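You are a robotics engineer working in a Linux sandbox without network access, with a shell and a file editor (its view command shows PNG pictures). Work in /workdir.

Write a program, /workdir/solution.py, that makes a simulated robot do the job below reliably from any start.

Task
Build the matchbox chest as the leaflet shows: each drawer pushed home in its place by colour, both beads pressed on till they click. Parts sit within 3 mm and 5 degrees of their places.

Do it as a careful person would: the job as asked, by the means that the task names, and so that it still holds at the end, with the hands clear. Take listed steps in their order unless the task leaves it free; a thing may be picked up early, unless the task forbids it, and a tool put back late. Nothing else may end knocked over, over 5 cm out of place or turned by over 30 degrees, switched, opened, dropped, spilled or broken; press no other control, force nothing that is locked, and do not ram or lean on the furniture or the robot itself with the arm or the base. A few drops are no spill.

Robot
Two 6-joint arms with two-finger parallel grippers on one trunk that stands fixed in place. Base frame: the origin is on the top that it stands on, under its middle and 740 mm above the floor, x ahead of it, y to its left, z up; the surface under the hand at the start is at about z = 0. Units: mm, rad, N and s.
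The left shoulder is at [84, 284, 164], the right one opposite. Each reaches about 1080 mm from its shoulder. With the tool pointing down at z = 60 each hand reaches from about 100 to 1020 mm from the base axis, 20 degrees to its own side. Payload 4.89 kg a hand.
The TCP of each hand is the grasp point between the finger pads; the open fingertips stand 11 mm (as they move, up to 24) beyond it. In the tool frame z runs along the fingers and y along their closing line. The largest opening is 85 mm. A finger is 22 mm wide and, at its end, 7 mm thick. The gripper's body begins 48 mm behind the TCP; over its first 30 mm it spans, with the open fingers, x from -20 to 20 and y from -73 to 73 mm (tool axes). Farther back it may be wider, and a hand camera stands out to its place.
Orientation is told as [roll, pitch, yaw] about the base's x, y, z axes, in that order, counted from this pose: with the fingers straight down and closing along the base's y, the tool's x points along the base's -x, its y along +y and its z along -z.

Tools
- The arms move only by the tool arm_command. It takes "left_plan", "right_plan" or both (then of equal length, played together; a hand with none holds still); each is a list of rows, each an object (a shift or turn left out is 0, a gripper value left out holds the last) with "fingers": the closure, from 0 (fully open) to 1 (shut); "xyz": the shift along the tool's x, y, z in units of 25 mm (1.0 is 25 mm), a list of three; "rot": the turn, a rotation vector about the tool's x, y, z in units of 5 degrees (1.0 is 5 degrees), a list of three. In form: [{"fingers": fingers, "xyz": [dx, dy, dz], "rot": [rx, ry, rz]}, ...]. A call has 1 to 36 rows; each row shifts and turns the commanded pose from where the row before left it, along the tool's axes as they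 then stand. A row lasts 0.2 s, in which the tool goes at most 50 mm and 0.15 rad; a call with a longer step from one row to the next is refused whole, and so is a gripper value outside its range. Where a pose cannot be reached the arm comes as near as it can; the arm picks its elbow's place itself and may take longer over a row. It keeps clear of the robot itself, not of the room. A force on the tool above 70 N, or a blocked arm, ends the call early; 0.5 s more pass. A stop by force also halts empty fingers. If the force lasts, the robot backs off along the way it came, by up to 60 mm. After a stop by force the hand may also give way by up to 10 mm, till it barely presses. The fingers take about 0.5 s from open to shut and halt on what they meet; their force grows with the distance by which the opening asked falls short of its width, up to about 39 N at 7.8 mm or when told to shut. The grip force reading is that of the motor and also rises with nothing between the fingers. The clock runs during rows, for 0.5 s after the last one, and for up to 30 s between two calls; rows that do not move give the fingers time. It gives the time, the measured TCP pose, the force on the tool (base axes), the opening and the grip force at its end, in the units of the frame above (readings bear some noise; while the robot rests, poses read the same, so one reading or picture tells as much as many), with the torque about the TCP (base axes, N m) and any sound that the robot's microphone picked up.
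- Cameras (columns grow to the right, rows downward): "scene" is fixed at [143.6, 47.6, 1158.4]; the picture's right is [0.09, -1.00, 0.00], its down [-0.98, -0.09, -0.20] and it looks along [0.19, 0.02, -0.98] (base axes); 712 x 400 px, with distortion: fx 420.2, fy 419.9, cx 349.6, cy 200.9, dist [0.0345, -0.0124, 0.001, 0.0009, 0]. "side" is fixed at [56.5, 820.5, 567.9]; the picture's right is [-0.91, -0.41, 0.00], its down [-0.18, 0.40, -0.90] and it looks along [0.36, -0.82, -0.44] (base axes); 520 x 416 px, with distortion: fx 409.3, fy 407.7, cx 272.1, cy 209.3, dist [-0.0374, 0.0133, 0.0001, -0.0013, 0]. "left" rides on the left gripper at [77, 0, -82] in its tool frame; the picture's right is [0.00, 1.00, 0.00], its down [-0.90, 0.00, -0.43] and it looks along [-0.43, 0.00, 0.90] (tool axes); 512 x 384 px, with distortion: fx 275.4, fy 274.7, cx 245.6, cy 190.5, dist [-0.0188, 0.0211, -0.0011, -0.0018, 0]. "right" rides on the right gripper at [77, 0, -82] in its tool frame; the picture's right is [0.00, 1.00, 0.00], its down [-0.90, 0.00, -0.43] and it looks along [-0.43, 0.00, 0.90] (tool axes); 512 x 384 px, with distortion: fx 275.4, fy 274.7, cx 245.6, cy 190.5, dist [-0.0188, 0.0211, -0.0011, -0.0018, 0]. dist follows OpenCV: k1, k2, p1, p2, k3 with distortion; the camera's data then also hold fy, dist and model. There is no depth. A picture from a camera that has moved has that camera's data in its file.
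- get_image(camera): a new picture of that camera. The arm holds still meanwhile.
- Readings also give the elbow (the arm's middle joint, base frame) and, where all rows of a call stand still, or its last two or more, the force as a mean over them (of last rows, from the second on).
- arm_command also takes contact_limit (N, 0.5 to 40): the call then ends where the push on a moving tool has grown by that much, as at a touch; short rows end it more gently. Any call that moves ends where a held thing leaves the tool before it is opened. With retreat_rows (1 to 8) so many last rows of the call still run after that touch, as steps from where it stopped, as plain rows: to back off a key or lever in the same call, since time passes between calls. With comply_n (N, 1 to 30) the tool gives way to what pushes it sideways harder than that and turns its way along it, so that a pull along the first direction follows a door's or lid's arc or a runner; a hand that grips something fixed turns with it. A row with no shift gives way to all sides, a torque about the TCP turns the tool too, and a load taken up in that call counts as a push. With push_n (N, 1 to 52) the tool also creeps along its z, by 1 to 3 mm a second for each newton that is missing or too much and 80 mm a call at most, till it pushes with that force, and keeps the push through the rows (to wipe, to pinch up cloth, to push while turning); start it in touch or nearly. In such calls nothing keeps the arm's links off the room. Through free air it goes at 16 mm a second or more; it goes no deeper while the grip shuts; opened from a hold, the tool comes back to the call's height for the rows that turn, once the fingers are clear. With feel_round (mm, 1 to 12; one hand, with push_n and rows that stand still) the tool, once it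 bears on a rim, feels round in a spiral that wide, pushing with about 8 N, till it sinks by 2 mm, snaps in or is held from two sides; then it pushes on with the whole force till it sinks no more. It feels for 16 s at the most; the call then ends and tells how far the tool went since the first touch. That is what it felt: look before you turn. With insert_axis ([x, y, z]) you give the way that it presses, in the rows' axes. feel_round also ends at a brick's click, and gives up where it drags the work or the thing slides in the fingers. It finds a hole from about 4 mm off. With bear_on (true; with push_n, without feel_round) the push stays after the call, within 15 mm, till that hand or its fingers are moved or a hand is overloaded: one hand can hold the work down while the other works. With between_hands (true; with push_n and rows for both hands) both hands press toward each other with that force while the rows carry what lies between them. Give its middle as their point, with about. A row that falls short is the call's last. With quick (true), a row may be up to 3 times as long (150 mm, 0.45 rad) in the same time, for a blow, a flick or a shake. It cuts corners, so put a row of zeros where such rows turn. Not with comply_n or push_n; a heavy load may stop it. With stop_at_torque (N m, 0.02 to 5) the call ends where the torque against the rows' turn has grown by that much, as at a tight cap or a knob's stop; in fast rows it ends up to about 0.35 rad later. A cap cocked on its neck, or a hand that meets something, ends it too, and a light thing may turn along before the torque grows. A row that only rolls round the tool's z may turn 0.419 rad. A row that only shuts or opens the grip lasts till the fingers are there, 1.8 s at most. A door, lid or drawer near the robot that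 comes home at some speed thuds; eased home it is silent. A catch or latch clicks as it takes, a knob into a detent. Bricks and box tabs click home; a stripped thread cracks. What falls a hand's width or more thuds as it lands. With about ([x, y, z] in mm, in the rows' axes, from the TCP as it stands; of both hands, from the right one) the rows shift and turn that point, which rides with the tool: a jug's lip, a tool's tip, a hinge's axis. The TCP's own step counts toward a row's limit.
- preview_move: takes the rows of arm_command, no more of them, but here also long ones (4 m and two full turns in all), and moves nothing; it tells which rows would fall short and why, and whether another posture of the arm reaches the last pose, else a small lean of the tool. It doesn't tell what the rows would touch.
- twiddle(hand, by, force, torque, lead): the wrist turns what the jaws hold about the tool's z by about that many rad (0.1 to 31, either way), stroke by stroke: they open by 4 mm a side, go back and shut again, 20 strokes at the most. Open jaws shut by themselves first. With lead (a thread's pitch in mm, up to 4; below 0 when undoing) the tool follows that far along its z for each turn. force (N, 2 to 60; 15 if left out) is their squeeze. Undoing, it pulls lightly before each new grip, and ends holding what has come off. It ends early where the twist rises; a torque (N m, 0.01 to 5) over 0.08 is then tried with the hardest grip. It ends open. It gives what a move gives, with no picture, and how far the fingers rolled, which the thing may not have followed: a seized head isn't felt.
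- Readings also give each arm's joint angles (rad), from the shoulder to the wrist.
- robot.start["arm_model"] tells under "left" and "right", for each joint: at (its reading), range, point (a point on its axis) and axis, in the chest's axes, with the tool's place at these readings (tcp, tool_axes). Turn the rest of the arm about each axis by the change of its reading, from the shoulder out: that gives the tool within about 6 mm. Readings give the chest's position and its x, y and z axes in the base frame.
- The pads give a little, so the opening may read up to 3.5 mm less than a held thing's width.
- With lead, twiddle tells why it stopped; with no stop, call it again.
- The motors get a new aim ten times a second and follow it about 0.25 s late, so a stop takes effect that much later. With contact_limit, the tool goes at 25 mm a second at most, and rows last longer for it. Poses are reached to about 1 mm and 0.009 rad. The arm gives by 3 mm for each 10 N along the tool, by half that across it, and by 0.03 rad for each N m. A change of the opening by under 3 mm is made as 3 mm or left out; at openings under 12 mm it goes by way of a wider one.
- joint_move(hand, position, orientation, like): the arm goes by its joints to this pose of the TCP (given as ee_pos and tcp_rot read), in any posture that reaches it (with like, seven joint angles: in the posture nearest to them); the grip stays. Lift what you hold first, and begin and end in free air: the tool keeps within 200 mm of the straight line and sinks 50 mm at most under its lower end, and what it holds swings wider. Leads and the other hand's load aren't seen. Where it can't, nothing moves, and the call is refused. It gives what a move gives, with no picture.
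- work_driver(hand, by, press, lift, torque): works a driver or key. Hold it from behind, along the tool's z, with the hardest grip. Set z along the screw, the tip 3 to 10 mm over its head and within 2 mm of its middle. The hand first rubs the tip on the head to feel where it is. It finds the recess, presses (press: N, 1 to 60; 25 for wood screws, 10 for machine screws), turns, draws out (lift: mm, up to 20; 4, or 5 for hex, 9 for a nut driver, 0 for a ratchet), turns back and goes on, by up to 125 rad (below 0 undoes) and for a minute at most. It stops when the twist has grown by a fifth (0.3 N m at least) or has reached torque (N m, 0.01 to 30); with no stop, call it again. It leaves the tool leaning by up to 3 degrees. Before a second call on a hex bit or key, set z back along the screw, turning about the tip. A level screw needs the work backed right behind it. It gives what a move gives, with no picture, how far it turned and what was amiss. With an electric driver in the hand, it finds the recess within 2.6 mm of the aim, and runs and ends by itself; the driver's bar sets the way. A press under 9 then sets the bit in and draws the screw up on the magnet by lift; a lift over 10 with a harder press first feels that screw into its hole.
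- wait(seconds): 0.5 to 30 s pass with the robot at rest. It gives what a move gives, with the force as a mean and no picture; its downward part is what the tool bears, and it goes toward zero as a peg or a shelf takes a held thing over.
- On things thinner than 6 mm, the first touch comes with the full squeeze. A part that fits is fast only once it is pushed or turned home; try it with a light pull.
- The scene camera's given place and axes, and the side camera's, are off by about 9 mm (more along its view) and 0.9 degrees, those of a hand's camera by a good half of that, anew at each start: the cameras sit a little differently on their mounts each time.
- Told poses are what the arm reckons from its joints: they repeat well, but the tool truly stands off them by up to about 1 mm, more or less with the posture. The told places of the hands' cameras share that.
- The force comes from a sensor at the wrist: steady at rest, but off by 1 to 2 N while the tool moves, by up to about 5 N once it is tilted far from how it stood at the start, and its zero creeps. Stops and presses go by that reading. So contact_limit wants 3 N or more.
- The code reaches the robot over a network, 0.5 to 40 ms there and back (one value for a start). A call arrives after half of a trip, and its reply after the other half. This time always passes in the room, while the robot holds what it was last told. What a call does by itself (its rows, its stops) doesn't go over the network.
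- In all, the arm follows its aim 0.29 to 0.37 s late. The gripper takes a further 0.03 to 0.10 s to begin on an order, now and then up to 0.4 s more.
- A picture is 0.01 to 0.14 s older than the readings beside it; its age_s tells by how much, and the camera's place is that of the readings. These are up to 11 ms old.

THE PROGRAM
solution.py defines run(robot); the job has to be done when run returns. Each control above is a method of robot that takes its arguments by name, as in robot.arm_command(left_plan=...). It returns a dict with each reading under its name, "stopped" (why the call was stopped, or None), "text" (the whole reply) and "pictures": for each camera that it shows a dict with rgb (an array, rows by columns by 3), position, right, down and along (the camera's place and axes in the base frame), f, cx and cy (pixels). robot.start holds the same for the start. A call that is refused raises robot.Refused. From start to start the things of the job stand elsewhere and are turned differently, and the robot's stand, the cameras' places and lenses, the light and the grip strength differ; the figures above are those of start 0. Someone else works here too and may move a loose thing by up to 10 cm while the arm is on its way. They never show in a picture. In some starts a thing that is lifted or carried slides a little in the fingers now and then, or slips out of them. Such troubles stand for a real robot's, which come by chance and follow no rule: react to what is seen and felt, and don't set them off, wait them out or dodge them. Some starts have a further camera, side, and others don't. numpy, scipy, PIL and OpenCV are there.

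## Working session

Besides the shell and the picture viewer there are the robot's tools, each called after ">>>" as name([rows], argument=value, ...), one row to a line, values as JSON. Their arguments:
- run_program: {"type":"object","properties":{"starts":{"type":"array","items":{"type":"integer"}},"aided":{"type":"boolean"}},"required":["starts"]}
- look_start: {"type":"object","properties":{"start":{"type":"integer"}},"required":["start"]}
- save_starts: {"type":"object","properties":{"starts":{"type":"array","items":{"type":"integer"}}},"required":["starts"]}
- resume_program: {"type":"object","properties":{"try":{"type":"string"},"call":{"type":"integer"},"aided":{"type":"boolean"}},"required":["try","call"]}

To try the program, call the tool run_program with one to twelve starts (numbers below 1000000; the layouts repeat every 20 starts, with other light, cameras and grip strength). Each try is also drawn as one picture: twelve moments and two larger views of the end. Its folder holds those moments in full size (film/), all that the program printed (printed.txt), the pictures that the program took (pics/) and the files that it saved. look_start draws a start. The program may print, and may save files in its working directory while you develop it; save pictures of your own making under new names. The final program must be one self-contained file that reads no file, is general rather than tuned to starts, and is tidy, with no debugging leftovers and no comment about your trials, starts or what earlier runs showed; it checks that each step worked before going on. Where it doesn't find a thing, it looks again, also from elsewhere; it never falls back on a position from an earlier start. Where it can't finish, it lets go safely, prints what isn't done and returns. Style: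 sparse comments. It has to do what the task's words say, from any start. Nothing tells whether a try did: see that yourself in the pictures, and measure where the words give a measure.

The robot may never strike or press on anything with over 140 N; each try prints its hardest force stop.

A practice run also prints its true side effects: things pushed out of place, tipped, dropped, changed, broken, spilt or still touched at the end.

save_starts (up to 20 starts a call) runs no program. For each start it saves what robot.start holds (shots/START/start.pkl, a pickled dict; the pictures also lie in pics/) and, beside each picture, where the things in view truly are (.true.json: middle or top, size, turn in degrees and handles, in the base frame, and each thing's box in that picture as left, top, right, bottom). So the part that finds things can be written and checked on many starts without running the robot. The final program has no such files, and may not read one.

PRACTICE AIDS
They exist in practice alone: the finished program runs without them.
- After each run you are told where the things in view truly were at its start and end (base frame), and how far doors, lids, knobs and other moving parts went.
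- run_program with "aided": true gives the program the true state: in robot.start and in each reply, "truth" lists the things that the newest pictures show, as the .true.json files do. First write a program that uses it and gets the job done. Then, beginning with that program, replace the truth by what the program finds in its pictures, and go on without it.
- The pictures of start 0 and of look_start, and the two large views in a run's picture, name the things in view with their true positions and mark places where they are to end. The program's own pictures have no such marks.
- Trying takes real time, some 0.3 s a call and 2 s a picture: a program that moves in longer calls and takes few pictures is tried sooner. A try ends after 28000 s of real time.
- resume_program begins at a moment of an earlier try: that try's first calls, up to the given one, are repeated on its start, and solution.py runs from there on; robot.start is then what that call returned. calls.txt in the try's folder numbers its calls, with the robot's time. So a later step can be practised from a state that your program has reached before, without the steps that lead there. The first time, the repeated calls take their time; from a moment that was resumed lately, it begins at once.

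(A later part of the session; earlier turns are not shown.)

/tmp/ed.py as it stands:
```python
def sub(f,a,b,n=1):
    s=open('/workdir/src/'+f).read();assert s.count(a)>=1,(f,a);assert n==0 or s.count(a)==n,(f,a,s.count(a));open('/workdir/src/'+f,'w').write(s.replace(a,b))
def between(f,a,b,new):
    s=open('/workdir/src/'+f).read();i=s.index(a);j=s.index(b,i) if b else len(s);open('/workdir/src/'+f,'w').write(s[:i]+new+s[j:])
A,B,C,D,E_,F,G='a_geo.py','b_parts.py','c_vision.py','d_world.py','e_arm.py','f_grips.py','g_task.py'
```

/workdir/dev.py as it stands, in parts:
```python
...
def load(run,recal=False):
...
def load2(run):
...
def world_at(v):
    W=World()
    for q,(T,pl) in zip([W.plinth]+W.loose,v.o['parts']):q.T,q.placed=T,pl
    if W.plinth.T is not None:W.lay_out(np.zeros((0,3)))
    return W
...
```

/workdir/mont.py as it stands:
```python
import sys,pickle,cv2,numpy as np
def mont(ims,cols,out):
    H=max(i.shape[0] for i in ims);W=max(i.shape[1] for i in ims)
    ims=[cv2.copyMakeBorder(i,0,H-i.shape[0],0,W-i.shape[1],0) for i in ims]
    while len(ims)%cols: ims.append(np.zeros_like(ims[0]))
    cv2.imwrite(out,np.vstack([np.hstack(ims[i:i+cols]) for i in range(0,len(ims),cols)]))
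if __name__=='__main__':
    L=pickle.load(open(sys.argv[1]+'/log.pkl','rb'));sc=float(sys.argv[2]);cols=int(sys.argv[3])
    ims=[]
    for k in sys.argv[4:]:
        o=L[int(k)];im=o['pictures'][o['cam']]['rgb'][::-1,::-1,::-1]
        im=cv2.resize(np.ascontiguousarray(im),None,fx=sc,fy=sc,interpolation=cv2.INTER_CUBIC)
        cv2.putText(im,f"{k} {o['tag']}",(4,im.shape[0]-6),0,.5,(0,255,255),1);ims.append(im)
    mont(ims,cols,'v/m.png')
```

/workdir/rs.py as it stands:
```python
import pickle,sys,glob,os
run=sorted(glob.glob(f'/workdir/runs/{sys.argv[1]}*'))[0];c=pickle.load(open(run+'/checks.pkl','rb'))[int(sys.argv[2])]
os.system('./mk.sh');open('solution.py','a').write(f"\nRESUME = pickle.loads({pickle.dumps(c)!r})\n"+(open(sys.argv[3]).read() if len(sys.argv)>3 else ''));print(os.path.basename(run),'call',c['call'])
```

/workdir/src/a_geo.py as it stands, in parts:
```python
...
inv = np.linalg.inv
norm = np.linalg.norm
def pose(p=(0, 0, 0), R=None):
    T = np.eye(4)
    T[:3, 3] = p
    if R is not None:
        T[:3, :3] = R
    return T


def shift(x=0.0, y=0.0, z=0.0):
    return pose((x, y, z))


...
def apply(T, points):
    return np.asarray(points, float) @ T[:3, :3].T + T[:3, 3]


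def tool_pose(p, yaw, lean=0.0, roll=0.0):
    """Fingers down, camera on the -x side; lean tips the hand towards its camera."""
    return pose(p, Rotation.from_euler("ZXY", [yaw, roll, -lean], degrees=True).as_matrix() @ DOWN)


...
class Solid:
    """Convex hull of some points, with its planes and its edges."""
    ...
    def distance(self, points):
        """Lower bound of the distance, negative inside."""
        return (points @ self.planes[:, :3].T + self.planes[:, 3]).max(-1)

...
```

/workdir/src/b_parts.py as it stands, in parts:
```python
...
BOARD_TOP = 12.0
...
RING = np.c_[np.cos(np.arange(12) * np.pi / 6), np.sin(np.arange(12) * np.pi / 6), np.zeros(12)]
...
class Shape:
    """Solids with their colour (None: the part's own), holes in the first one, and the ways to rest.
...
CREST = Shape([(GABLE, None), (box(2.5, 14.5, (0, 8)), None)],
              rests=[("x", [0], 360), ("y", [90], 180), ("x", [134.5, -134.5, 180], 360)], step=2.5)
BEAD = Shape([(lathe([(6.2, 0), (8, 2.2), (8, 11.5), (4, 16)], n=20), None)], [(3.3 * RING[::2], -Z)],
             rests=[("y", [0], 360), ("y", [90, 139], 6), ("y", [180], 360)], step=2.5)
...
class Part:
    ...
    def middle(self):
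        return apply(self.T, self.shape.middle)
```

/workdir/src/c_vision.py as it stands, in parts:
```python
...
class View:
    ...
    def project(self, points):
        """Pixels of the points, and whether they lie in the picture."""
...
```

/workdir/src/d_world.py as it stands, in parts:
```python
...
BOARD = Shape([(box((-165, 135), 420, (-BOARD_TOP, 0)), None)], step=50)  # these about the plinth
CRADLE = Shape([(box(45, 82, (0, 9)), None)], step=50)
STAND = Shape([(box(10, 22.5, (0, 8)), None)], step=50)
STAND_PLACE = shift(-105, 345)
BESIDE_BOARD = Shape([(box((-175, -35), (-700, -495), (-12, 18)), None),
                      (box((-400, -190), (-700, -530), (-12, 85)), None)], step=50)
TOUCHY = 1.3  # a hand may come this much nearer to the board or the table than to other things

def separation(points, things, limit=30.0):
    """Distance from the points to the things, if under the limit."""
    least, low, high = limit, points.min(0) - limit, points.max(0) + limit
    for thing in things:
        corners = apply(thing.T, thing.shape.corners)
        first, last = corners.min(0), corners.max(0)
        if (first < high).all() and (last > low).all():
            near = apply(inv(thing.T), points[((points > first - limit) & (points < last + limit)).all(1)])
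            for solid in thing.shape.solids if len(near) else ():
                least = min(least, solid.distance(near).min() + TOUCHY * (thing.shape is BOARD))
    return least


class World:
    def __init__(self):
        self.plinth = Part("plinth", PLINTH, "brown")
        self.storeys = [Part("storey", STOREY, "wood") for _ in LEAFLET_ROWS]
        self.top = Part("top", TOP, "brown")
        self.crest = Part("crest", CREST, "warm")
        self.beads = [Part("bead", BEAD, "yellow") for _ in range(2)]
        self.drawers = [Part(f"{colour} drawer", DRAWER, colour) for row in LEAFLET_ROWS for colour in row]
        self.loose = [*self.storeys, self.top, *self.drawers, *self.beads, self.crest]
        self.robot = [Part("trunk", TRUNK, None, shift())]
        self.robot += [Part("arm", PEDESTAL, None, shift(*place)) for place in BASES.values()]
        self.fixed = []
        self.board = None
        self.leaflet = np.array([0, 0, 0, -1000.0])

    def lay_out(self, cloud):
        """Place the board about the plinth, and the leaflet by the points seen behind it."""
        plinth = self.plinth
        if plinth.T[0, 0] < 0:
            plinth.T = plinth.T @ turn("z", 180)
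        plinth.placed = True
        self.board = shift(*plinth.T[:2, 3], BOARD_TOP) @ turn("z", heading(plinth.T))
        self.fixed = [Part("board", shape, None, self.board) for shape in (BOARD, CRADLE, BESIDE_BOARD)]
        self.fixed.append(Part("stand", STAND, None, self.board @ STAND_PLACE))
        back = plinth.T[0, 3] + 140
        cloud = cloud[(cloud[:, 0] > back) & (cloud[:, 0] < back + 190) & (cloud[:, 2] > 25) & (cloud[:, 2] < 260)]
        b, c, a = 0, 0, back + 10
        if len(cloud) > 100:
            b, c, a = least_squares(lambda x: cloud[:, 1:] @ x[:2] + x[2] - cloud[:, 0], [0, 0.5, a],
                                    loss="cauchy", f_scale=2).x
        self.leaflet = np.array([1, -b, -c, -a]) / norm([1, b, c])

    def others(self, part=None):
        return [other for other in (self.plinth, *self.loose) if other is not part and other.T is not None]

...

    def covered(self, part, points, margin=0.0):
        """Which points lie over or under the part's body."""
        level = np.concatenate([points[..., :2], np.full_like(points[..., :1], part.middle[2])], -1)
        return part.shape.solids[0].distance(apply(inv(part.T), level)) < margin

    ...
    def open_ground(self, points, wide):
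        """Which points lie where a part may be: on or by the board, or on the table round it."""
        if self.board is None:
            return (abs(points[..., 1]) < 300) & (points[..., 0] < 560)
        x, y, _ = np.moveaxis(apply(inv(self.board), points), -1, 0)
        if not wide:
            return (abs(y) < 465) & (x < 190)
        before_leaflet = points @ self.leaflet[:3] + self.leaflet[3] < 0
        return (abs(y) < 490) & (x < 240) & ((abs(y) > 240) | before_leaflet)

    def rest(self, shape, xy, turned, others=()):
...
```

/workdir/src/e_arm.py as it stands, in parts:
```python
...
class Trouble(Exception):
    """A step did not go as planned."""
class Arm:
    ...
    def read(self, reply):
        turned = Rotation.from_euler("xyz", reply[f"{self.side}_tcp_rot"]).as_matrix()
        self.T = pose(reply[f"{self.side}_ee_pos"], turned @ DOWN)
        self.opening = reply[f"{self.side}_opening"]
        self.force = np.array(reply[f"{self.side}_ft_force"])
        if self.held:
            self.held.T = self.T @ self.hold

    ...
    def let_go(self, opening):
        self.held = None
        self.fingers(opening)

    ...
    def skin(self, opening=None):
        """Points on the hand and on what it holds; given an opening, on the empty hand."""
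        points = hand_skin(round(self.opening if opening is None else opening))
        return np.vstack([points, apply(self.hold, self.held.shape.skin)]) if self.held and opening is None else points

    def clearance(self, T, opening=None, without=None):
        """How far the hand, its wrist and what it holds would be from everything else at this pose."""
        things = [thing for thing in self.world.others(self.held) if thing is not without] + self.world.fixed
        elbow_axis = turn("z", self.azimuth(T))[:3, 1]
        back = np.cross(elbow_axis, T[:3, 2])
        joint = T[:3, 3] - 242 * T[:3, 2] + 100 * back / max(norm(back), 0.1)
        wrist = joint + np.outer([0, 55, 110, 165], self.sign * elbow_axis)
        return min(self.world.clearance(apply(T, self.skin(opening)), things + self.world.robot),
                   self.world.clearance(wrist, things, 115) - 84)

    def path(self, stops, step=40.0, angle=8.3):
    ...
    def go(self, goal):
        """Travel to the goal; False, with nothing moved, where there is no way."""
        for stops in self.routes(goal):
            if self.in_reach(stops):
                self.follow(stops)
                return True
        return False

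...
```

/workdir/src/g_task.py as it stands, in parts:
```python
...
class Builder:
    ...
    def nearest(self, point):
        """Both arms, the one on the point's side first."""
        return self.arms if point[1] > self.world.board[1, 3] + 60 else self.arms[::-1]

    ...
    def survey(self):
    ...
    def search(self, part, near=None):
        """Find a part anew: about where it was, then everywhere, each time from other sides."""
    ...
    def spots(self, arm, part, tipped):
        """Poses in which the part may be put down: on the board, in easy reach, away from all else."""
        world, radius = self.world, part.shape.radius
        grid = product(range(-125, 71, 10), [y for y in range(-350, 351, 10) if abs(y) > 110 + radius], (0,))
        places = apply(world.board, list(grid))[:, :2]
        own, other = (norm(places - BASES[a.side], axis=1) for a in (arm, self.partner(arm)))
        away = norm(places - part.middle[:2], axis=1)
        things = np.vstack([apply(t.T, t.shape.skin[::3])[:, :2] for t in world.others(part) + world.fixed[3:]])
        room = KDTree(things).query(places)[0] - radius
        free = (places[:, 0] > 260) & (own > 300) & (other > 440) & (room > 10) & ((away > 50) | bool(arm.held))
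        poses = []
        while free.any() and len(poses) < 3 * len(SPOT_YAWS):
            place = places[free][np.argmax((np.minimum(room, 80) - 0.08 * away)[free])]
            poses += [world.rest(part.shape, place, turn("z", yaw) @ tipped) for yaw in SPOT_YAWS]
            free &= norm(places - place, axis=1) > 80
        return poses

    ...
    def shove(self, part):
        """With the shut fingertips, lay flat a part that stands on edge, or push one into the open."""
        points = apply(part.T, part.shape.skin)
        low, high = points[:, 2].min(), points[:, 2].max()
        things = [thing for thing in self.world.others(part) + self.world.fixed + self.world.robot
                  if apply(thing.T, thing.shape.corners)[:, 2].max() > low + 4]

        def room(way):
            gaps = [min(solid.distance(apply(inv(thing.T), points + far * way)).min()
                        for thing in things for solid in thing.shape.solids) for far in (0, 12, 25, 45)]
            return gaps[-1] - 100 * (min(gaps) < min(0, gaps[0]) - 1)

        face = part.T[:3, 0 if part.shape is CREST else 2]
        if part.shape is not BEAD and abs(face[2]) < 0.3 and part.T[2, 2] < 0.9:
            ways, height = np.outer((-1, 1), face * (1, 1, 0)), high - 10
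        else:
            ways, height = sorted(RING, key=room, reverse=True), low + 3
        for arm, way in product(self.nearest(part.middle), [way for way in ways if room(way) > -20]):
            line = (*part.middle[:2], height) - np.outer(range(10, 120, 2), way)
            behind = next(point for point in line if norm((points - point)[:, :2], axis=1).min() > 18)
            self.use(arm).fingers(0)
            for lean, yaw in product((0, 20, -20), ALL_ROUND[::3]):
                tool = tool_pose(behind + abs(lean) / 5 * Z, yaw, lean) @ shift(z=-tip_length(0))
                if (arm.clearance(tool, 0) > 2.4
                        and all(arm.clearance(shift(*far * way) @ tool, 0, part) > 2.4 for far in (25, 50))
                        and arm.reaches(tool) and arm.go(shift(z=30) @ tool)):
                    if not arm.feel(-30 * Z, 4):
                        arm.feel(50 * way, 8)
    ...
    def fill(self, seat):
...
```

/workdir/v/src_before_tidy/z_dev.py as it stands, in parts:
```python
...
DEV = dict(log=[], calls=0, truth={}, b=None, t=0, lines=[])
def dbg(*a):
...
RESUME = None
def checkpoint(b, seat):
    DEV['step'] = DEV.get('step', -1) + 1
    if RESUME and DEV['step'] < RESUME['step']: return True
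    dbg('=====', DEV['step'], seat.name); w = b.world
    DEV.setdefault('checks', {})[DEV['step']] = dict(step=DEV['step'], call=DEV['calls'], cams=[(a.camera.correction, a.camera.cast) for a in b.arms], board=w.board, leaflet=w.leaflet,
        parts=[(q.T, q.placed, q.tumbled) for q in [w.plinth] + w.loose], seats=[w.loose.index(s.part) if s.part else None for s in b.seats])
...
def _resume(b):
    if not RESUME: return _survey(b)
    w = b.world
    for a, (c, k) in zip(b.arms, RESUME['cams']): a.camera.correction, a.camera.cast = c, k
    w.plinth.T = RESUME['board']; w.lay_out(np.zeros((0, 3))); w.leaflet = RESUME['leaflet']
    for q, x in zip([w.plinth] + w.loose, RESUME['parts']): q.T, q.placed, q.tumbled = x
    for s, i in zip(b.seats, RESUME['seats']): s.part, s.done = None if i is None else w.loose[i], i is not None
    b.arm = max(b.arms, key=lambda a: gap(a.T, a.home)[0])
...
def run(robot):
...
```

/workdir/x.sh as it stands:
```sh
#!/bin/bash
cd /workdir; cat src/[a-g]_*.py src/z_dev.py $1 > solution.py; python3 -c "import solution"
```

```bash
cd /workdir; cp -r src x/src_024; cat > e4.py <<'E'
from ed import *
sub(D,'''        self.board = None
        self.leaflet = np.array([0, 0, 0, -1000.0])
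''','''        self.board = self.stand = self.leaflet = None
''')
sub(D,'''TOUCHY =''','''LEAFLET_WIDTH = 420.0
TOUCHY =''')
between(D,'''        self.fixed = [Part("board"''','''    def others''','''        self.stand = Part("stand", STAND, None, self.board @ STAND_PLACE)
        back = plinth.T[0, 3] + 140
        cloud = cloud[(cloud[:, 0] > back) & (cloud[:, 0] < back + 190) & (cloud[:, 2] > 25) & (cloud[:, 2] < 260)]
        self.cloud = cloud  #DEV
        b, c, a, span = 0, 0, back + 10, self.board[1, 3] + np.array([-90, 90])
        if len(cloud) > 100:
            plane = least_squares(lambda x: cloud[:, 1:] @ x[:2] + x[2] - cloud[:, 0], [0, 0.5, a],
                                  loss="cauchy", f_scale=2)
            (b, c, a), span = plane.x, cloud[abs(plane.fun) < np.median(abs(plane.fun)) + 3, 1]
        ends = (*span, span.max() - LEAFLET_WIDTH, span.min() + LEAFLET_WIDTH)
        wedge = Solid([(a + b * y + c * z + deep, y, z) for y in (min(ends), max(ends))
                       for deep, z in ((-3.5, 0), (-3.5, 280), (200, 0))])
        self.leaflet = Part("leaflet", Shape([(wedge, None)], step=50), None, shift())
        self.fixed = [Part("board", shape, None, self.board) for shape in (BOARD, CRADLE, BESIDE_BOARD)]
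        self.fixed += [self.stand, self.leaflet]

''')
between(D,'''    def clearance(self''','''    def covered''','''''')
sub(D,'''        before_leaflet = points @ self.leaflet[:3] + self.leaflet[3] < 0
        return (abs(y) < 490) & (x < 240) & ((abs(y) > 240) | before_leaflet)
''','''        return (abs(y) < 490) & (x < 240) & (self.leaflet.shape.solids[0].distance(points + 10 * Z) > 0)
''')
sub(D,'''    """Distance from the points to the things, if under the limit."""
    least, low, high = limit, points.min(0) - limit, points.max(0) + limit
''','''    """Distance from the points to the things, if under the limit."""
    least, low, high = limit, points.min(0) - limit, points.max(0) + limit
''')
sub(E_,'''        return min(self.world.clearance(apply(T, self.skin(opening)), things + self.world.robot),
                   self.world.clearance(wrist, things, 115) - 84)
''','''        hand = apply(T, self.skin(opening))
        return min(separation(hand, things + self.world.robot), hand[:, 2].min() + TOUCHY,
                   separation(wrist, things, 115) - 84, wrist[:, 2].min() - 83)
''')
sub(G,'world.others(part) + world.fixed[3:]','(*world.others(part), world.stand)')
between(G,'''        points = apply(part.T, part.shape.skin)
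        low, high''','''            behind = next''','''        world, points = self.world, apply(part.T, part.shape.skin)
        low, high = points[:, 2].min(), points[:, 2].max()
        things = [thing for thing in world.others(part) + world.fixed + world.robot
                  if apply(thing.T, thing.shape.corners)[:, 2].max() > low + 4]

        def room(way):
            gaps = [min(solid.distance(apply(inv(thing.T), points + far * way)).min()
                        for thing in things for solid in thing.shape.solids) for far in (0, 12, 25, 45)]
            return gaps[-1] - 100 * (min(gaps) < min(0, gaps[0]) - 2)

        face = part.T[:3, 0 if part.shape is CREST else 2]
        if part.shape is not BEAD and abs(face[2]) < 0.3 and part.T[2, 2] < 0.9:
            ways, touch = np.outer((-1, 1), face * (1, 1, 0)), (high - 10) * Z
        elif part.shape is BEAD and high < BOARD_TOP + 10 and separation(points, [world.leaflet]) < 25:
            ways, touch = [np.sign(part.middle - world.leaflet.middle) * Y], (-6, 0, BOARD_TOP + 1.3)  # along the gap
        else:
            ways, touch = sorted(RING, key=room, reverse=True), (low + 3) * Z
        for arm, way in product(self.nearest(part.middle), [way for way in ways if room(way) > -20]):
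            line = part.middle * (1, 1, 0) + touch - np.outer(range(10, 120, 2), way)
''')
sub('src/z_dev.py','leaflet=w.leaflet','cloud=w.cloud')
sub('src/z_dev.py',"w.lay_out(np.zeros((0, 3))); w.leaflet = RESUME['leaflet']","w.lay_out(RESUME['cloud'])")
sub('rs.py',"os.system(","if 'cloud' not in c:c['cloud']=pickle.load(open('x/clouds.pkl','rb'))[int(run.split('start')[1])][0].astype('f4')\nos.system(")
E
cat ed.py; python3 e4.py && ./mk.sh && grep -n "leaflet" src/*.py | cut -c1-160; cat x/drop.py x.sh
```

```text
def sub(f,a,b,n=1):
    s=open('/workdir/src/'+f).read();assert s.count(a)>=1,(f,a);assert n==0 or s.count(a)==n,(f,a,s.count(a));open('/workdir/src/'+f,'w').write(s.replace(a,b))
def between(f,a,b,new):
    s=open('/workdir/src/'+f).read();i=s.index(a);j=s.index(b,i) if b else len(s);open('/workdir/src/'+f,'w').write(s[:i]+new+s[j:])
A,B,C,D,E_,F,G='a_geo.py','b_parts.py','c_vision.py','d_world.py','e_arm.py','f_grips.py','g_task.py'
RNG = None
_follow, _insert = Arm.follow, Builder.insert
def insert(b, arm, part, seat, spin):
    global RNG
    if RNG is None: RNG = np.random.default_rng(int(abs(b.robot.start['left_ee_pos'][0]) * 10 + abs(b.robot.start['right_ee_pos'][1]) * 1000))
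    seen = DEV.setdefault('dropped', [])
    if part not in seen:
        seen.append(part)
        DEV['arm'] = RNG.random() < (1 if part.shape in (CREST,) else 0.7 if part.shape is BEAD else 0.5)
    return _insert(b, arm, part, seat, spin)
def follow(arm, stops, **options):
    if not (DEV.get('arm') and arm.held): return _follow(arm, stops, **options)
    DEV['arm'] = False
    rows = arm.rows(arm.path([arm.stop(arm.aim), *stops]))[:33]
    k = int(RNG.integers(0, len(rows)))
    part = arm.held; rows = (rows + [{}, {}, {}])[:k + 3]; rows[k] = dict(rows[k], fingers=float(max(0, 1 - (arm.width + 12) / 85)))
    arm.command(rows)
    dbg('FORCED DROP', part, k, len(rows))
    arm.held, arm.lost, part.T = None, (part, part.middle), None
    raise Trouble(f"the {part.name} was dropped")
Arm.follow, Builder.insert = follow, insert
#!/bin/bash
cd /workdir; cat src/[a-g]_*.py src/z_dev.py $1 > solution.py; python3 -c "import solution"Traceback (most recent call last):
  File "/workdir/e4.py", line 63, in <module>
    sub('src/z_dev.py','leaflet=w.leaflet','cloud=w.cloud')
    ~~~^^^^^^^^^^^^^^^^^^^^^^^^^^^^^^^^^^^^^^^^^^^^^^^^^^^^
  File "/workdir/ed.py", line 2, in sub
    s=open('/workdir/src/'+f).read();assert s.count(a)>=1,(f,a);assert n==0 or s.count(a)==n,(f,a,s.count(a));open('/workdir/src/'+f,'w').write(s.replace(a,b))
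      ~~~~^^^^^^^^^^^^^^^^^^^
FileNotFoundError: [Errno 2] No such file or directory: '/workdir/src/src/z_dev.py'
```

```bash
cd /workdir; python3 - <<'E'
from ed import *
sub('z_dev.py','leaflet=w.leaflet','cloud=w.cloud')
sub('z_dev.py',"w.lay_out(np.zeros((0, 3))); w.leaflet = RESUME['leaflet']","w.lay_out(RESUME['cloud'])")
s=open('rs.py').read().replace("os.system(","if 'cloud' not in c:c['cloud']=pickle.load(open('x/clouds.pkl','rb'))[int(run.split('start')[1])][0].astype('f4')\nos.system(")
open('rs.py','w').write(s)
E
cat > x/gutter.py <<'E'

_insert = Builder.insert
def insert(b, arm, part, seat, spin):
    if part.shape is not BEAD or DEV.get('done'): return _insert(b, arm, part, seat, spin)
    DEV['done'] = True
    rng = np.random.default_rng(int(abs(b.robot.start['left_ee_pos'][0]) * 10 + abs(b.robot.start['right_ee_pos'][1]) * 1000))
    for k in range(30):
        y = rng.uniform(-170, 170)
        at = apply(b.world.board, (141, y, 22))
        if arm.go(pose(at, tool_pose((0, 0, 0), 0, 10)[:3, :3]) @ shift(z=-20)): break
    arm.let_go(26)
    dbg('FORCED DROP', part, y)
    arm.lost, part.T = (part, part.middle), None
    raise Trouble(f"the {part.name} was dropped")
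Builder.insert = insert
_build = Builder.build
def build(b):
    b.survey()
    for seat in b.seats[:6]:
        if checkpoint(b, seat): continue
        b.fill(seat)
Builder.build = build
E
cat > x/upto6.py <<'E'

def build(b):
    b.survey()
    for seat in b.seats[:6]:
        if checkpoint(b, seat): continue
        b.fill(seat)
Builder.build = build
E
python3 rs.py 024_start43 5 x/upto6.py; grep -n "leaflet" src/*.py | cut -c1-150
```

```text
1817 solution.py
024_start43 call 367
src/d_world.py:43:        self.board = self.stand = self.leaflet = None
src/d_world.py:46:        """Place the board about the plinth, and the leaflet by the points seen behind it."""
src/d_world.py:64:        self.leaflet = Part("leaflet", Shape([(wedge, None)], step=50), None, shift())
src/d_world.py:66:        self.fixed += [self.stand, self.leaflet]
src/d_world.py:97:        return (abs(y) < 490) & (x < 240) & (self.leaflet.shape.solids[0].distance(points + 10 * Z) > 0)
src/g_task.py:378:        elif part.shape is BEAD and high < BOARD_TOP + 10 and separation(points, [world.leaflet]) < 25:
src/g_task.py:379:            ways, touch = [np.sign(part.middle - world.leaflet.middle) * Y], (-6, 0, BOARD_TOP + 1.3)  # along the gap
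```

>>> resume_program(try="024_start43", call=367)

```text
start 43: the program ran to its end; ended at 1121 s after 414 calls; force stops 0; side effects: none; picture: runs/025_start43/film.png
truly, at the start (base frame, mm): chest storey middle [474.0, 75.0, 26.0], turned -90.0 degrees; matchbox drawer middle [422.0, -270.0, 22.0], turned -113.0 degrees; matchbox drawer middle [467.0, -378.0, 22.0], turned -172.0 degrees; chest storey middle [351.0, 59.0, 26.0], turned 163.0 degrees; matchbox drawer middle [376.0, -529.0, 22.0], turned 149.0 degrees; matchbox drawer middle [288.0, -234.0, 22.0], turned 14.0 degrees; chest storey middle [190.0, 107.0, 22.0], turned -152.0 degrees; matchbox drawer middle [314.0, -362.0, 22.0], turned -90.0 degrees; matchbox drawer middle [293.0, -490.0, 22.0], turned 2.0 degrees; chest top middle [421.0, 283.0, 17.0], turned 65.0 degrees; crest middle [284.0, 225.0, 33.0], turned -90.0 degrees; corner bead middle [187.0, -93.0, 8.0], turned 94.0 degrees; corner bead middle [244.0, -174.0, 20.0], turned -4.0 degrees; chest kit leaflet middle [639.0, -120.0, 133.0], turned -90.0 degrees; chest plinth middle [389.0, -120.0, 68.0], turned -90.0 degrees; chest kit board middle [374.0, -120.0, 11.0], turned -90.0 degrees
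truly, at the end (base frame, mm): chest storey middle [389.0, -120.0, 92.0], turned -90.0 degrees; matchbox drawer middle [422.0, -270.0, 22.0], turned -113.0 degrees; matchbox drawer middle [467.0, -378.0, 22.0], turned -172.0 degrees; chest storey middle [389.0, -120.0, 65.0], turned -90.0 degrees; matchbox drawer middle [375.0, -529.0, 22.0], turned 149.0 degrees; matchbox drawer middle [288.0, -234.0, 22.0], turned 14.0 degrees; chest storey middle [389.0, -121.0, 38.0], turned -90.0 degrees; matchbox drawer middle [314.0, -362.0, 22.0], turned -90.0 degrees; matchbox drawer middle [293.0, -490.0, 22.0], turned 2.0 degrees; chest top middle [389.0, -120.0, 110.0], turned -90.0 degrees; crest middle [284.0, 225.0, 33.0], turned -90.0 degrees; corner bead middle [389.0, -63.0, 122.0], turned -136.0 degrees; corner bead middle [389.0, -178.0, 122.0], turned 174.0 degrees; beech block middle [284.0, -695.0, 14.0], turned -90.0 degrees; stain bottle middle [164.0, -682.0, 39.0], turned -90.0 degrees; wax brush middle [169.0, -762.0, 45.0], turned -90.0 degrees
right bead: the bead doesn't go in
Not done: crest, blue drawer of storey 1, green drawer of storey 1, red drawer of storey 2, blue drawer of storey 2, green drawer of storey 3, red drawer of storey 3.
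```

```bash
cd /workdir; cut -c1-170 runs/025_start43/dbg.txt
```

```text
[0 0s p0] ===== 5 right bead
[9 516s p3] bore 0.78
[9 516s p3] best bead [(0.59)]
[9 516s p3] examined bead [ 531.4 -325.8    8.1] y6 t90 0.59 3
[19 541s p3] shoved bead [ 531.4 -325.8    8.1] y-90 t0 [-0. -1. -0.] 0 0
[19 541s p3] lost bead [ 531.4 -325.8    8.1] y-90 t0
[32 560s p7] bore 0.08
[32 560s p7] best bead [(0.59)]
[32 560s p7] found again bead [ 531.2 -331.8   14.3] y-90 t0
[44 586s p11] bore 0.81
[44 586s p11] best bead [(0.65)]
[44 586s p11] examined bead [ 531.4 -331.3    8. ] y-0 t90 0.65 4
[54 614s p11] shoved bead [ 531.4 -331.3    8. ] y-90 t0 [-0. -1. -0.] 0 0
[54 614s p11] lost bead [ 531.4 -331.3    8. ] y-90 t0
[68 634s p15] bore 0.0
[68 634s p15] best bead [(0.59)]
[68 634s p15] bore 0.0
[68 634s p15] best bead [(0.0)]
[68 634s p15] bore 0.0
[68 634s p15] best bead [(0.0)]
[68 634s p15] found again bead [ 531.1 -361.8   12.9] y-90 t0
[80 661s p19] bore 0.69
[80 661s p19] best bead [(0.6)]
[80 661s p19] examined bead [ 531.3 -361.9    7.8] y-0 t90 0.6 4
[90 687s p19] shoved bead [ 531.3 -361.9    7.8] y-90 t0 [-0. -1. -0.] 0 0
[90 687s p19] lost bead [ 531.3 -361.9    7.8] y-90 t0
[103 706s p23] bore 0.0
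[103 706s p23] best bead [(0.66)]
[103 706s p23] bore 0.0
[103 706s p23] best bead [(0.0)]
[103 706s p23] bore 0.0
[103 706s p23] best bead [(0.0)]
[103 706s p23] found again bead [ 531.3 -397.1   10.4] y-90 t0
[115 729s p27] bore 0.28
[115 729s p27] best bead [(0.57)]
[115 729s p27] examined bead [ 531.5 -397.6    9. ] y-90 t0 0.57 4
[117 729s p27] plan right cost 1.2 30 [ 0.  0. -0.] [-0. -0.  0.]
[126 738s p30] chest [ 388.79 -119.59   12.28] -0.04 0.63
[126 738s p30] support [-0.16 -0.05 -0.  ] -0.04 0.45
[129 741s p31] hover bead [0.07 0.64 0.02] [0.64 0.  ] 0.57
[132 746s p31] down [ 0.37 -0.2  -0.38] [ 0.3 -0.5  0.4]
[134 749s p31] grab bead 16 16.1
[139 756s p31] rim bead 0.4 [0.7 0.4 1.3]
[142 760s p31] settle 0 [-0.1  0.3 -0.6] 0.13
[143 761s p31] insert bead (0, 0) left 10.4 short 2 [ 0.24  0.55 10.4 ] [0.8 0.3 1.6]
[148 767s p31] settle 1 [-0.2  0.1  0.4] 0.13
[149 768s p31] insert bead (1, 0) left 10.3 short 2 [ 1.14  0.05 10.3 ] [0.5 0.2 0.9]
[152 772s p31] settle 0 [-0.1  0.2 -0.1] 0.13
[153 773s p31] insert bead (-1, 0) left 10.5 short 2 [-0.46  0.25 10.5 ] [ 0.9 -0.1  1.3]
[160 782s p31] settle 2 [0.1 0.5 0. ] 0.13
[161 783s p31] insert bead (0, 1) left 10.4 short 2 [ 0.94  1.45 10.4 ] [0.5 0.  1.1]
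[168 792s p31] settle 2 [ 0.  -0.3 -0.4] 0.46
[169 793s p31] insert bead (0, -1) left 10.0 short 2 [ 0.54 -0.8  10.  ] [1.  0.  1.4]
[172 797s p31] rim bead 0.4 [0.7 0.3 0.8]
[175 801s p31] settle 0 [ 0.  -0.2 -0.2] 0.13
[176 802s p31] insert bead (0, 0) left 10.4 short 2 [ 0.54 -0.15 10.4 ] [0.3 0.3 1.2]
[179 806s p31] settle 0 [-0.6 -0.2 -0.3] 0.13
[180 807s p31] insert bead (1, 1) left 10.3 short 2 [ 0.74  0.85 10.3 ] [0.7 0.4 1.1]
[183 811s p31] settle 0 [-0.1  0.5  0.3] 0.13
[184 812s p31] insert bead (-1, -1) left 10.1 short 2 [-0.36 -0.05 10.1 ] [0.6 0.5 1.5]
[187 816s p31] settle 0 [-0.3  0.1  0.1] 0.13
[188 817s p31] insert bead (1, -1) left 10.2 short 2 [ 1.04 -0.75 10.2 ] [ 0.6 -0.4  1.6]
[195 826s p31] settle 2 [-0.3 -0.4  0.2] 0.45
[196 827s p31] insert bead (-1, 1) left 10.3 short 2 [-0.46  0.7  10.3 ] [0.6 0.3 1.3]
[199 831s p31] rim bead 0.4 [0.1 0.1 1.2]
[202 835s p31] settle 0 [ 0.2  0.1 -0.4] 0.13
[203 836s p31] insert bead (0, 0) left 10.1 short 2 [ 0.64  0.25 10.1 ] [0.8 0.4 1.1]
[208 842s p31] settle 1 [-0.2 -0.6  0.1] 0.13
[209 844s p31] insert bead (2, 0) left 10.2 short 2 [ 2.14 -0.3  10.2 ] [0.4 0.1 1.7]
[212 847s p31] settle 0 [-0.2  0.  -0.1] 0.13
[213 849s p31] insert bead (-2, 0) left 10.0 short 2 [-1.26  0.15 10.  ] [0.7 0.5 1.2]
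[218 855s p31] settle 1 [0.3 0.3 0.7] 0.13
[219 856s p31] insert bead (0, 2) left 10.1 short 2 [ 0.74  1.25 10.1 ] [0.3 0.4 1. ]
[222 860s p31] settle 0 [-0.6  0.   0. ] 0.46
[223 861s p31] insert bead (0, -2) left 10.71 short 2 [-0.22 -1.3  10.71] [0.5 0.3 1.5]
[224 862s p31] TROUBLE the bead doesn't go in
[246 896s p35] bore 0.36
[246 896s p35] best bead [(0.67)]
[246 896s p35] examined bead [274.4   9.   21.1] y-90 t0 0.67 4
[248 896s p35] plan left cost 0.0 30 [ 0.  0. -0.] [-0. -0. -0.]
[257 905s p38] chest [ 388.26 -119.59   12.51] -0.01 0.6
[257 905s p38] support [-0.14 -0.07 -0.  ] 0.01 0.57
[260 908s p39] hover bead [-0.23  0.12 -0.01] [0.26 0.  ] 0.66
[263 913s p39] down [ 0.05 -0.31 -0.28] [-0.8 -0.4  0.9]
[265 916s p39] grab bead 16 16.1
[270 923s p39] rim bead -1.0 [-0.1  0.1  0.4]
[273 927s p39] settle 0 [-0.2  0.1 -0.2] 0.16
[274 928s p39] insert bead (0, 0) left 8.9 short 2 [-0.48 -0.19  8.9 ] [-1.  -0.7  1.5]
[277 932s p39] settle 0 [0.1 0.6 0.7] 0.16
[278 934s p39] insert bead (1, 0) left 8.9 short 2 [1.12 0.61 8.9 ] [-1.  -0.3  1.5]
[283 940s p39] settle 1 [ 0.   0.2 -0.2] 0.43
[284 941s p39] insert bead (-1, 0) left 9.1 short 2 [-0.83 -0.24  9.1 ] [-0.7  0.1  1.4]
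[287 945s p39] settle 0 [ 0.4  0.2 -0.6] 0.16
[288 946s p39] insert bead (0, 1) left 8.8 short 2 [0.27 0.81 8.8 ] [-1.4  0.   1.3]
[293 952s p39] settle 1 [0.  0.5 0.3] 0.11
[294 954s p39] insert bead (0, -1) left 9.1 short 2 [ 0.07 -0.39  9.1 ] [-0.6  0.1  1.8]
[297 958s p39] rim bead -1.1 [ 0.2 -0.8  1.5]
[300 962s p39] settle 0 [-0.2 -0.4 -0.3] 0.16
[301 963s p39] insert bead (0, 0) left 8.7 short 2 [-0.13 -0.19  8.7 ] [ 0.2 -0.3  1.6]
[304 967s p39] settle 0 [ 0.  -0.2  0.1] 0.16
[305 968s p39] insert bead (1, 1) left 8.9 short 2 [0.87 0.81 8.9 ] [-0.4 -0.5  2. ]
[308 972s p39] settle 0 [-0.2 -0.  -0.3] 0.4
[309 973s p39] insert bead (-1, -1) left 8.8 short 2 [-0.79 -0.95  8.8 ] [-1.5 -0.5  1.8]
[312 977s p39] settle 0 [ 0.4 -0.2 -0.1] 0.11
[313 978s p39] insert bead (1, -1) left 8.6 short 2 [ 1.27 -0.89  8.6 ] [-0.7 -0.4  1.5]
[316 982s p39] settle 0 [-0.1 -0.3  0.7] 0.11
[317 984s p39] insert bead (-1, 1) left 8.7 short 2 [-0.73  0.41  8.7 ] [-0.5 -0.1  1.8]
[320 988s p39] rim bead -1.2 [-1.1 -0.4  1.2]
[323 992s p39] settle 0 [-0.2 -0.  -0.1] 0.11
[324 993s p39] insert bead (0, 0) left 8.7 short 2 [-0.03  0.01  8.7 ] [-1.1 -1.1  1.4]
[327 997s p39] settle 0 [ 0.1 -0.3 -0.3] 0.11
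[328 998s p39] insert bead (2, 0) left 8.7 short 2 [ 1.77 -0.19  8.7 ] [-0.6 -0.7  2.2]
[337 1009s p39] settle 3 [-0.2  0.2  0.1] 0.66
[338 1010s p39] insert bead (-2, 0) left 8.5 short 2 [-1.24 -0.14  8.5 ] [-0.8  0.   1.4]
[341 1014s p39] settle 0 [-0.1  0.5  0.4] 0.12
[342 1016s p39] insert bead (0, 2) left 8.6 short 2 [0.02 2.05 8.6 ] [-0.5  0.   1.8]
[345 1019s p39] settle 0 [ 0.2 -0.4  0. ] 0.12
[346 1021s p39] insert bead (0, -2) left 9.2 short 2 [ 0.42 -1.85  9.2 ] [-1.  -0.4  1.6]
[347 1022s p39] TROUBLE the bead doesn't go in
[368 1051s p43] bore 0.56
[368 1051s p43] best bead [(0.71)]
[368 1051s p43] examined bead [271.9  10.2  20.1] y6 t90 0.71 4
[370 1051s p43] plan left cost 8.2 30 [ 96. -15.   0.] [-30.  75.  -0.]
[373 1058s p44] chest [ 388.19 -119.35   11.44] 0.44 0.67
[373 1058s p44] support [0. 0. 0.] 0.44 0.0
[376 1065s p45] hover bead [-0.04  0.24 -0.15] [0.28 0.  ] 0.72
[379 1070s p45] down [-0.15 -0.63  0.25] [ 0.2 -0.9  1. ]
[381 1072s p45] grab bead 16 15.6
[386 1084s p45] rim bead 1.29 [ 2.4 -2.8  2.8]
[389 1088s p45] settle 0 [-0.1 -0.2  0. ] 0.37
[390 1089s p45] insert bead (0, 0) left 9.05 short 5 [ 0.03 -0.29  9.05] [ 2.3 -2.6  0.9]
[393 1093s p45] settle 0 [ 0.2 -0.3  0. ] 0.21
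[394 1095s p45] insert bead (1, 0) left 3.37 short 5 [ 0.73 -0.32  3.37] [ 2.  -4.   1.7]
[400 1105s p45] touch 0.8000000000000114 [ 0.1 -0.9  1.6]
[401 1106s p45] HEARD heard: snap
[401 1106s p45] press 25 -0.8999999999999773 [-2.4  3.5 25.4]
[412 1115s p48] chest [ 387.86 -120.63   13.1 ] 0.23 0.69
[412 1115s p48] support [-0.12 -0.03 -0.  ] 0.22 0.78
[412 1115s p48] verify bead 0 [ 0.89  0.34 -0.04] 0.4 0.88
[414 1120s p48] cpu 49
```

```bash
cd /workdir; python3 - <<'E'
import glob,re
up=[];ot=[]
for f in sorted(glob.glob('runs/0[12]*/dbg.txt')):
    L=open(f).read().split('\n')
    for i,l in enumerate(L):
        if 'examined bead' in l and 'bore' in L[i-2]:
            b=float(L[i-2].split()[-1]);t=int(re.search(r' t(\d+)',l).group(1))
            nxt=' '.join(L[i:i+60]);bad="bead doesn't go in" in nxt.split('examined',2)[1]
            (up if t==0 else ot).append((b,f[5:16],re.search(r'p\d+',l).group(0),t,bad,l.split()[-1]))
print(len(up),[u for u in sorted(up) if u[0]>0.08 or u[4]])
print(len(ot),sorted(ot))
E
```

```text
99 [(0.09, '023_start31', 'p99', 0, False, '4'), (0.1, '023_start35', 'p76', 0, False, '4'), (0.11, '020_start14', 'p82', 0, False, '4'), (0.12, '021_start8/', 'p94', 0, False, '4'), (0.12, '023_start39', 'p79', 0, False, '4'), (0.13, '024_start46', 'p76', 0, False, '4'), (0.14, '022_start25', 'p76', 0, False, '4'), (0.18, '023_start30', 'p75', 0, False, '4'), (0.21, '024_start43', 'p89', 0, False, '3'), (0.24, '021_start15', 'p92', 0, False, '4'), (0.27, '018_start10', 'p130', 0, False, '4'), (0.28, '025_start43', 'p27', 0, True, '4'), (0.36, '025_start43', 'p35', 0, True, '4')]
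61 [(0.0, '023_start36', 'p79', 90, False, '4'), (0.0, '024_start50', 'p76', 90, False, '4'), (0.5, '024_start43', 'p95', 90, False, '3'), (0.56, '025_start43', 'p43', 90, False, '4'), (0.65, '024_start43', 'p167', 90, False, '3'), (0.67, '024_start43', 'p170', 90, False, '3'), (0.69, '025_start43', 'p19', 90, False, '4'), (0.7, '022_start29', 'p105', 90, False, '4'), (0.71, '022_start29', 'p115', 90, False, '4'), (0.78, '023_start28', 'p97', 90, False, '3'), (0.78, '025_start43', 'p3', 90, False, '3'), (0.79, '024_start43', 'p92', 90, False, '3'), (0.8, '024_start43', 'p161', 90, False, '3'), (0.81, '022_start29', 'p95', 90, False, '4'), (0.81, '024_start43', 'p164', 90, False, '3'), (0.81, '025_start43', 'p11', 90, False, '4'), (0.86, '023_start28', 'p101', 90, False, '3'), (0.88, '018_start7/', 'p151', 90, False, '4'), (0.9, '023_start28', 'p105', 90, False, '3'), (0.9, '024_start43', 'p98', 90, False, '3'), (0.91, '023_start28', 'p109', 90, False, '3'), (0.94, '023_start28', 'p176', 90, False, '3'), (0.98, '021_start7/', 'p186', 90, False, '4'), (0.98, '024_start49', 'p88', 90, False, '4'), (1.0, '018_start7/', 'p107', 90, False, '4'), (1.0, '019_start7/', 'p14', 90, False, '4'), (1.0, '021_start3/', 'p103', 90, False, '4'), (1.0, '021_start3/', 'p118', 90, False, '4'), (1.0, '021_start3/', 'p81', 90, False, '4'), (1.0, '021_start7/', 'p155', 90, False, '4'), (1.0, '022_start23', 'p93', 90, False, '4'), (1.0, '022_start27', 'p76', 90, False, '4'), (1.0, '022_start29', 'p186', 90, False, '4'), (1.0, '023_start28', 'p93', 90, False, '3'), (1.0, '023_start32', 'p89', 90, False, '4'), (1.0, '024_start43', 'p80', 90, False, '4'), (1.0, '024_start47', 'p83', 90, False, '4'), (1.01, '021_start7/', 'p174', 90, False, '4'), (1.21, '023_start28', 'p181', 90, False, '4'), (1.5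, '022_start29', 'p166', 90, False, '4'), (1.61, '022_start29', 'p156', 90, False, '4'), (1.67, '022_start29', 'p161', 90, False, '4'), (1.7, '022_start29', 'p171', 90, False, '4'), (1.71, '022_start29', 'p110', 90, False, '4'), (1.72, '022_start29', 'p146', 90, False, '4'), (1.76, '022_start29', 'p90', 90, False, '4'), (1.77, '022_start29', 'p181', 90, False, '4'), (1.78, '022_start29', 'p100', 90, False, '4'), (1.79, '022_start29', 'p151', 90, False, '4'), (1.8, '022_start29', 'p126', 90, False, '4'), (1.81, '022_start29', 'p176', 90, False, '4'), (1.83, '022_start29', 'p141', 90, False, '4'), (1.84, '022_start29', 'p131', 90, False, '4'), (1.84, '022_start29', 'p136', 90, False, '4'), (1.97, '024_start49', 'p83', 90, False, '4'), (2.0, '019_start7/', 'p9', 139, False, '4'), (2.0, '023_start32', 'p75', 139, False, '3'), (2.0, '023_start32', 'p84', 139, False, '4'), (2.2, '018_start7/', 'p146', 139, False, '4'), (2.82, '018_start7/', 'p141', 180, False, '4'), (3.34, '019_start7/', 'p4', 180, False, '4')]
```

```bash
cd /workdir; sed -i "s/^    if W.plinth.T is not None:W.lay_out(np.zeros((0,3)))/    if W.plinth.T is not None:W.lay_out(np.zeros((0,3)))/" dev.py; cat > t37.py <<'E'
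from dev import *
V,c=load2('025_start43')
rows=[]
for a in (23,31,39):
    ims=[]
    for i in range(a,a+4):
        v=V[i];W=world_at(V[a+4]);b=[b for b in W.beads if not b.placed][0]
        p=v.project(b.middle[None])[0][0];x,y=p.round().astype(int)
        im=v.rgb[max(0,y-26):y+26,max(0,x-26):x+26,::-1];ims.append(cv2.resize(im,(260,260),interpolation=cv2.INTER_CUBIC)[::-1,::-1])
    rows.append(np.hstack(ims))
cv2.imwrite('v/t37.png',np.vstack(rows))
E
OMP_NUM_THREADS=1 python3 t37.py
```

```text
(no output)
```

View /workdir/v/t37.png

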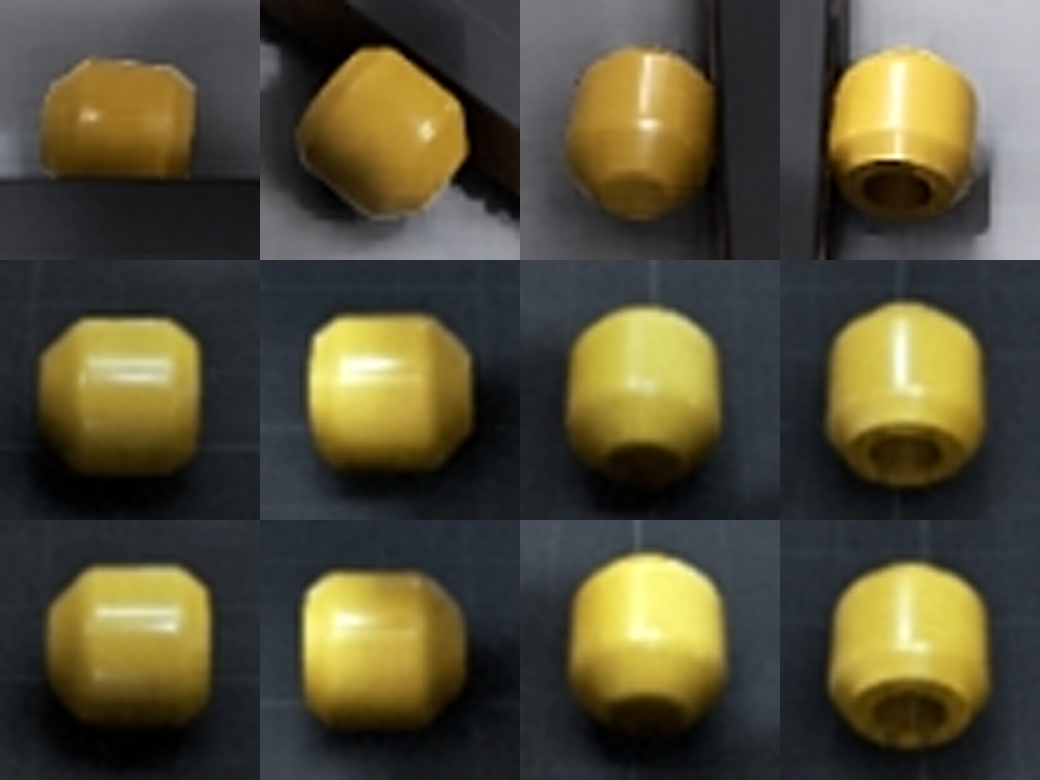

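```bash
cd /workdir; cat > t38.py <<'E'
from dev import *
import re
cases=[]
for run in sorted(glob.glob('/workdir/runs/02[1-5]*')):
    L=open(run+'/dbg.txt').read().split('\n');V=None
    for i,l in enumerate(L):
        if 'examined bead' in l and float(l.split()[-2])>0.4:
            if V is None:V,c=load2(run)
            p=int(re.search(r' p(\d+)',l).group(1));n=int(l.split()[-1]);t=int(re.search(r' t(\d+)',l).group(1))
            if '025_' in run:t=90
            at=np.array(re.search(r'bead \[(.*?)\]',l).group(1).split(),float)
            W=world_at(V[p-1]);b=min([b for b in W.beads if b.T is not None],key=lambda b:norm(b.middle-at))
            cases.append(dict(run=run[14:],p=p,t=t,T=b.T,others=[(o.name,o.colour,o.T) for o in W.others(b)],views=[(v.o,v.camera.correction,v.camera.cast) for v in V[p-n:p]]))
pickle.dump(cases,open('x/beads.pkl','wb'));print(len(cases))
E
OMP_NUM_THREADS=1 python3 t38.py; sed -n 1,75p src/c_vision.py
```

```text
122


# ---------------------------------------------------------------- seeing

HUES = {"red": (-15, 11), "green": (80, 165), "blue": (195, 250),
        "brown": (12, 27), "wood": (26, 64), "warm": (-10, 45)}
LEEWAY = np.array([1, 1, 1, 0.25, 0.25, 0.25])  # of a told camera pose


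def sample(image, pixels):
    pixels = np.ascontiguousarray(pixels, np.float32)
    return cv2.remap(image, pixels, None, cv2.INTER_LINEAR, borderMode=cv2.BORDER_REPLICATE)


def ramp(value, zero, one):
    return np.clip((value - zero) / (one - zero), 0, 1)


class Camera:
    """How a hand's camera differs from what is told of it."""

    def __init__(self):
        self.correction = np.eye(4)
        self.cast = np.ones(3, np.float32)


class View:
    def __init__(self, picture, camera, tool, opening):
        self.rgb, self.camera, self.tool = picture["rgb"], camera, tool
        self.fingers = finger_solids(int(round(opening)))
        self.focal = np.array([picture["f"], picture.get("fy", picture["f"])])
        self.centre = np.array([picture["cx"], picture["cy"]])
        self.dist = np.array(picture.get("dist", np.zeros(5)), float)
        u, _, v = np.linalg.svd(np.array([picture["right"], picture["down"], picture["along"]]).T)
        self.told = pose(picture["position"], u @ v)
        self.signals = {}

    @property
    def eye(self):
        return self.told @ self.camera.correction

    def project(self, points):
        """Pixels of the points, and whether they lie in the picture."""
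        local = apply(inv(self.eye), points)
        x, y = np.clip(np.moveaxis(local[..., :2] / np.maximum(local[..., 2:], 1), -1, 0), -1.3, 1.3)
        k1, k2, p1, p2, k3 = self.dist
        r = x * x + y * y
        radial = 1 + r * (k1 + r * (k2 + r * k3))
        pixels = np.stack([x * radial + 2 * p1 * x * y + p2 * (r + 2 * x * x),
                           y * radial + 2 * p2 * x * y + p1 * (r + 2 * y * y)], -1) * self.focal + self.centre
        size = np.array(self.rgb.shape[1::-1])
        return pixels, (abs(pixels - size / 2) < size / 2 - 6).all(-1) & (local[..., 2] > 20)

    def rays(self, pixels):
        """Directions through the pixels, in the camera's axes."""
        K = np.c_[np.diag([*self.focal, 0])[:, :2], [*self.centre, 1]]
        flat = cv2.undistortPoints(np.asarray(pixels, float).reshape(-1, 1, 2), K, self.dist)[:, 0]
        return np.c_[flat, np.ones(len(flat))]

    def hidden(self, points, others=(), margin=1.0):
        """Which points lie behind the fingers or behind other parts."""
        eye = self.eye[:3, 3]
        sight = points.mean(0) - eye
        reach = norm(points - points.mean(0), axis=1).max()
        groups = [(self.fingers, self.tool, margin)]
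        for other in others:
            t = np.clip((other.middle - eye) @ sight / (sight @ sight), 0, 1)
            if norm(eye + t * sight - other.middle) < other.shape.radius + reach:
                groups.append((other.shape.solids, other.T, -0.6))
        result = np.zeros(len(points), bool)
        for solids, T, grown in groups:
            local, source = apply(inv(T), points), apply(inv(T), eye)
            for solid in solids:
                result |= solid.hides(local, source, grown)
        return result
```

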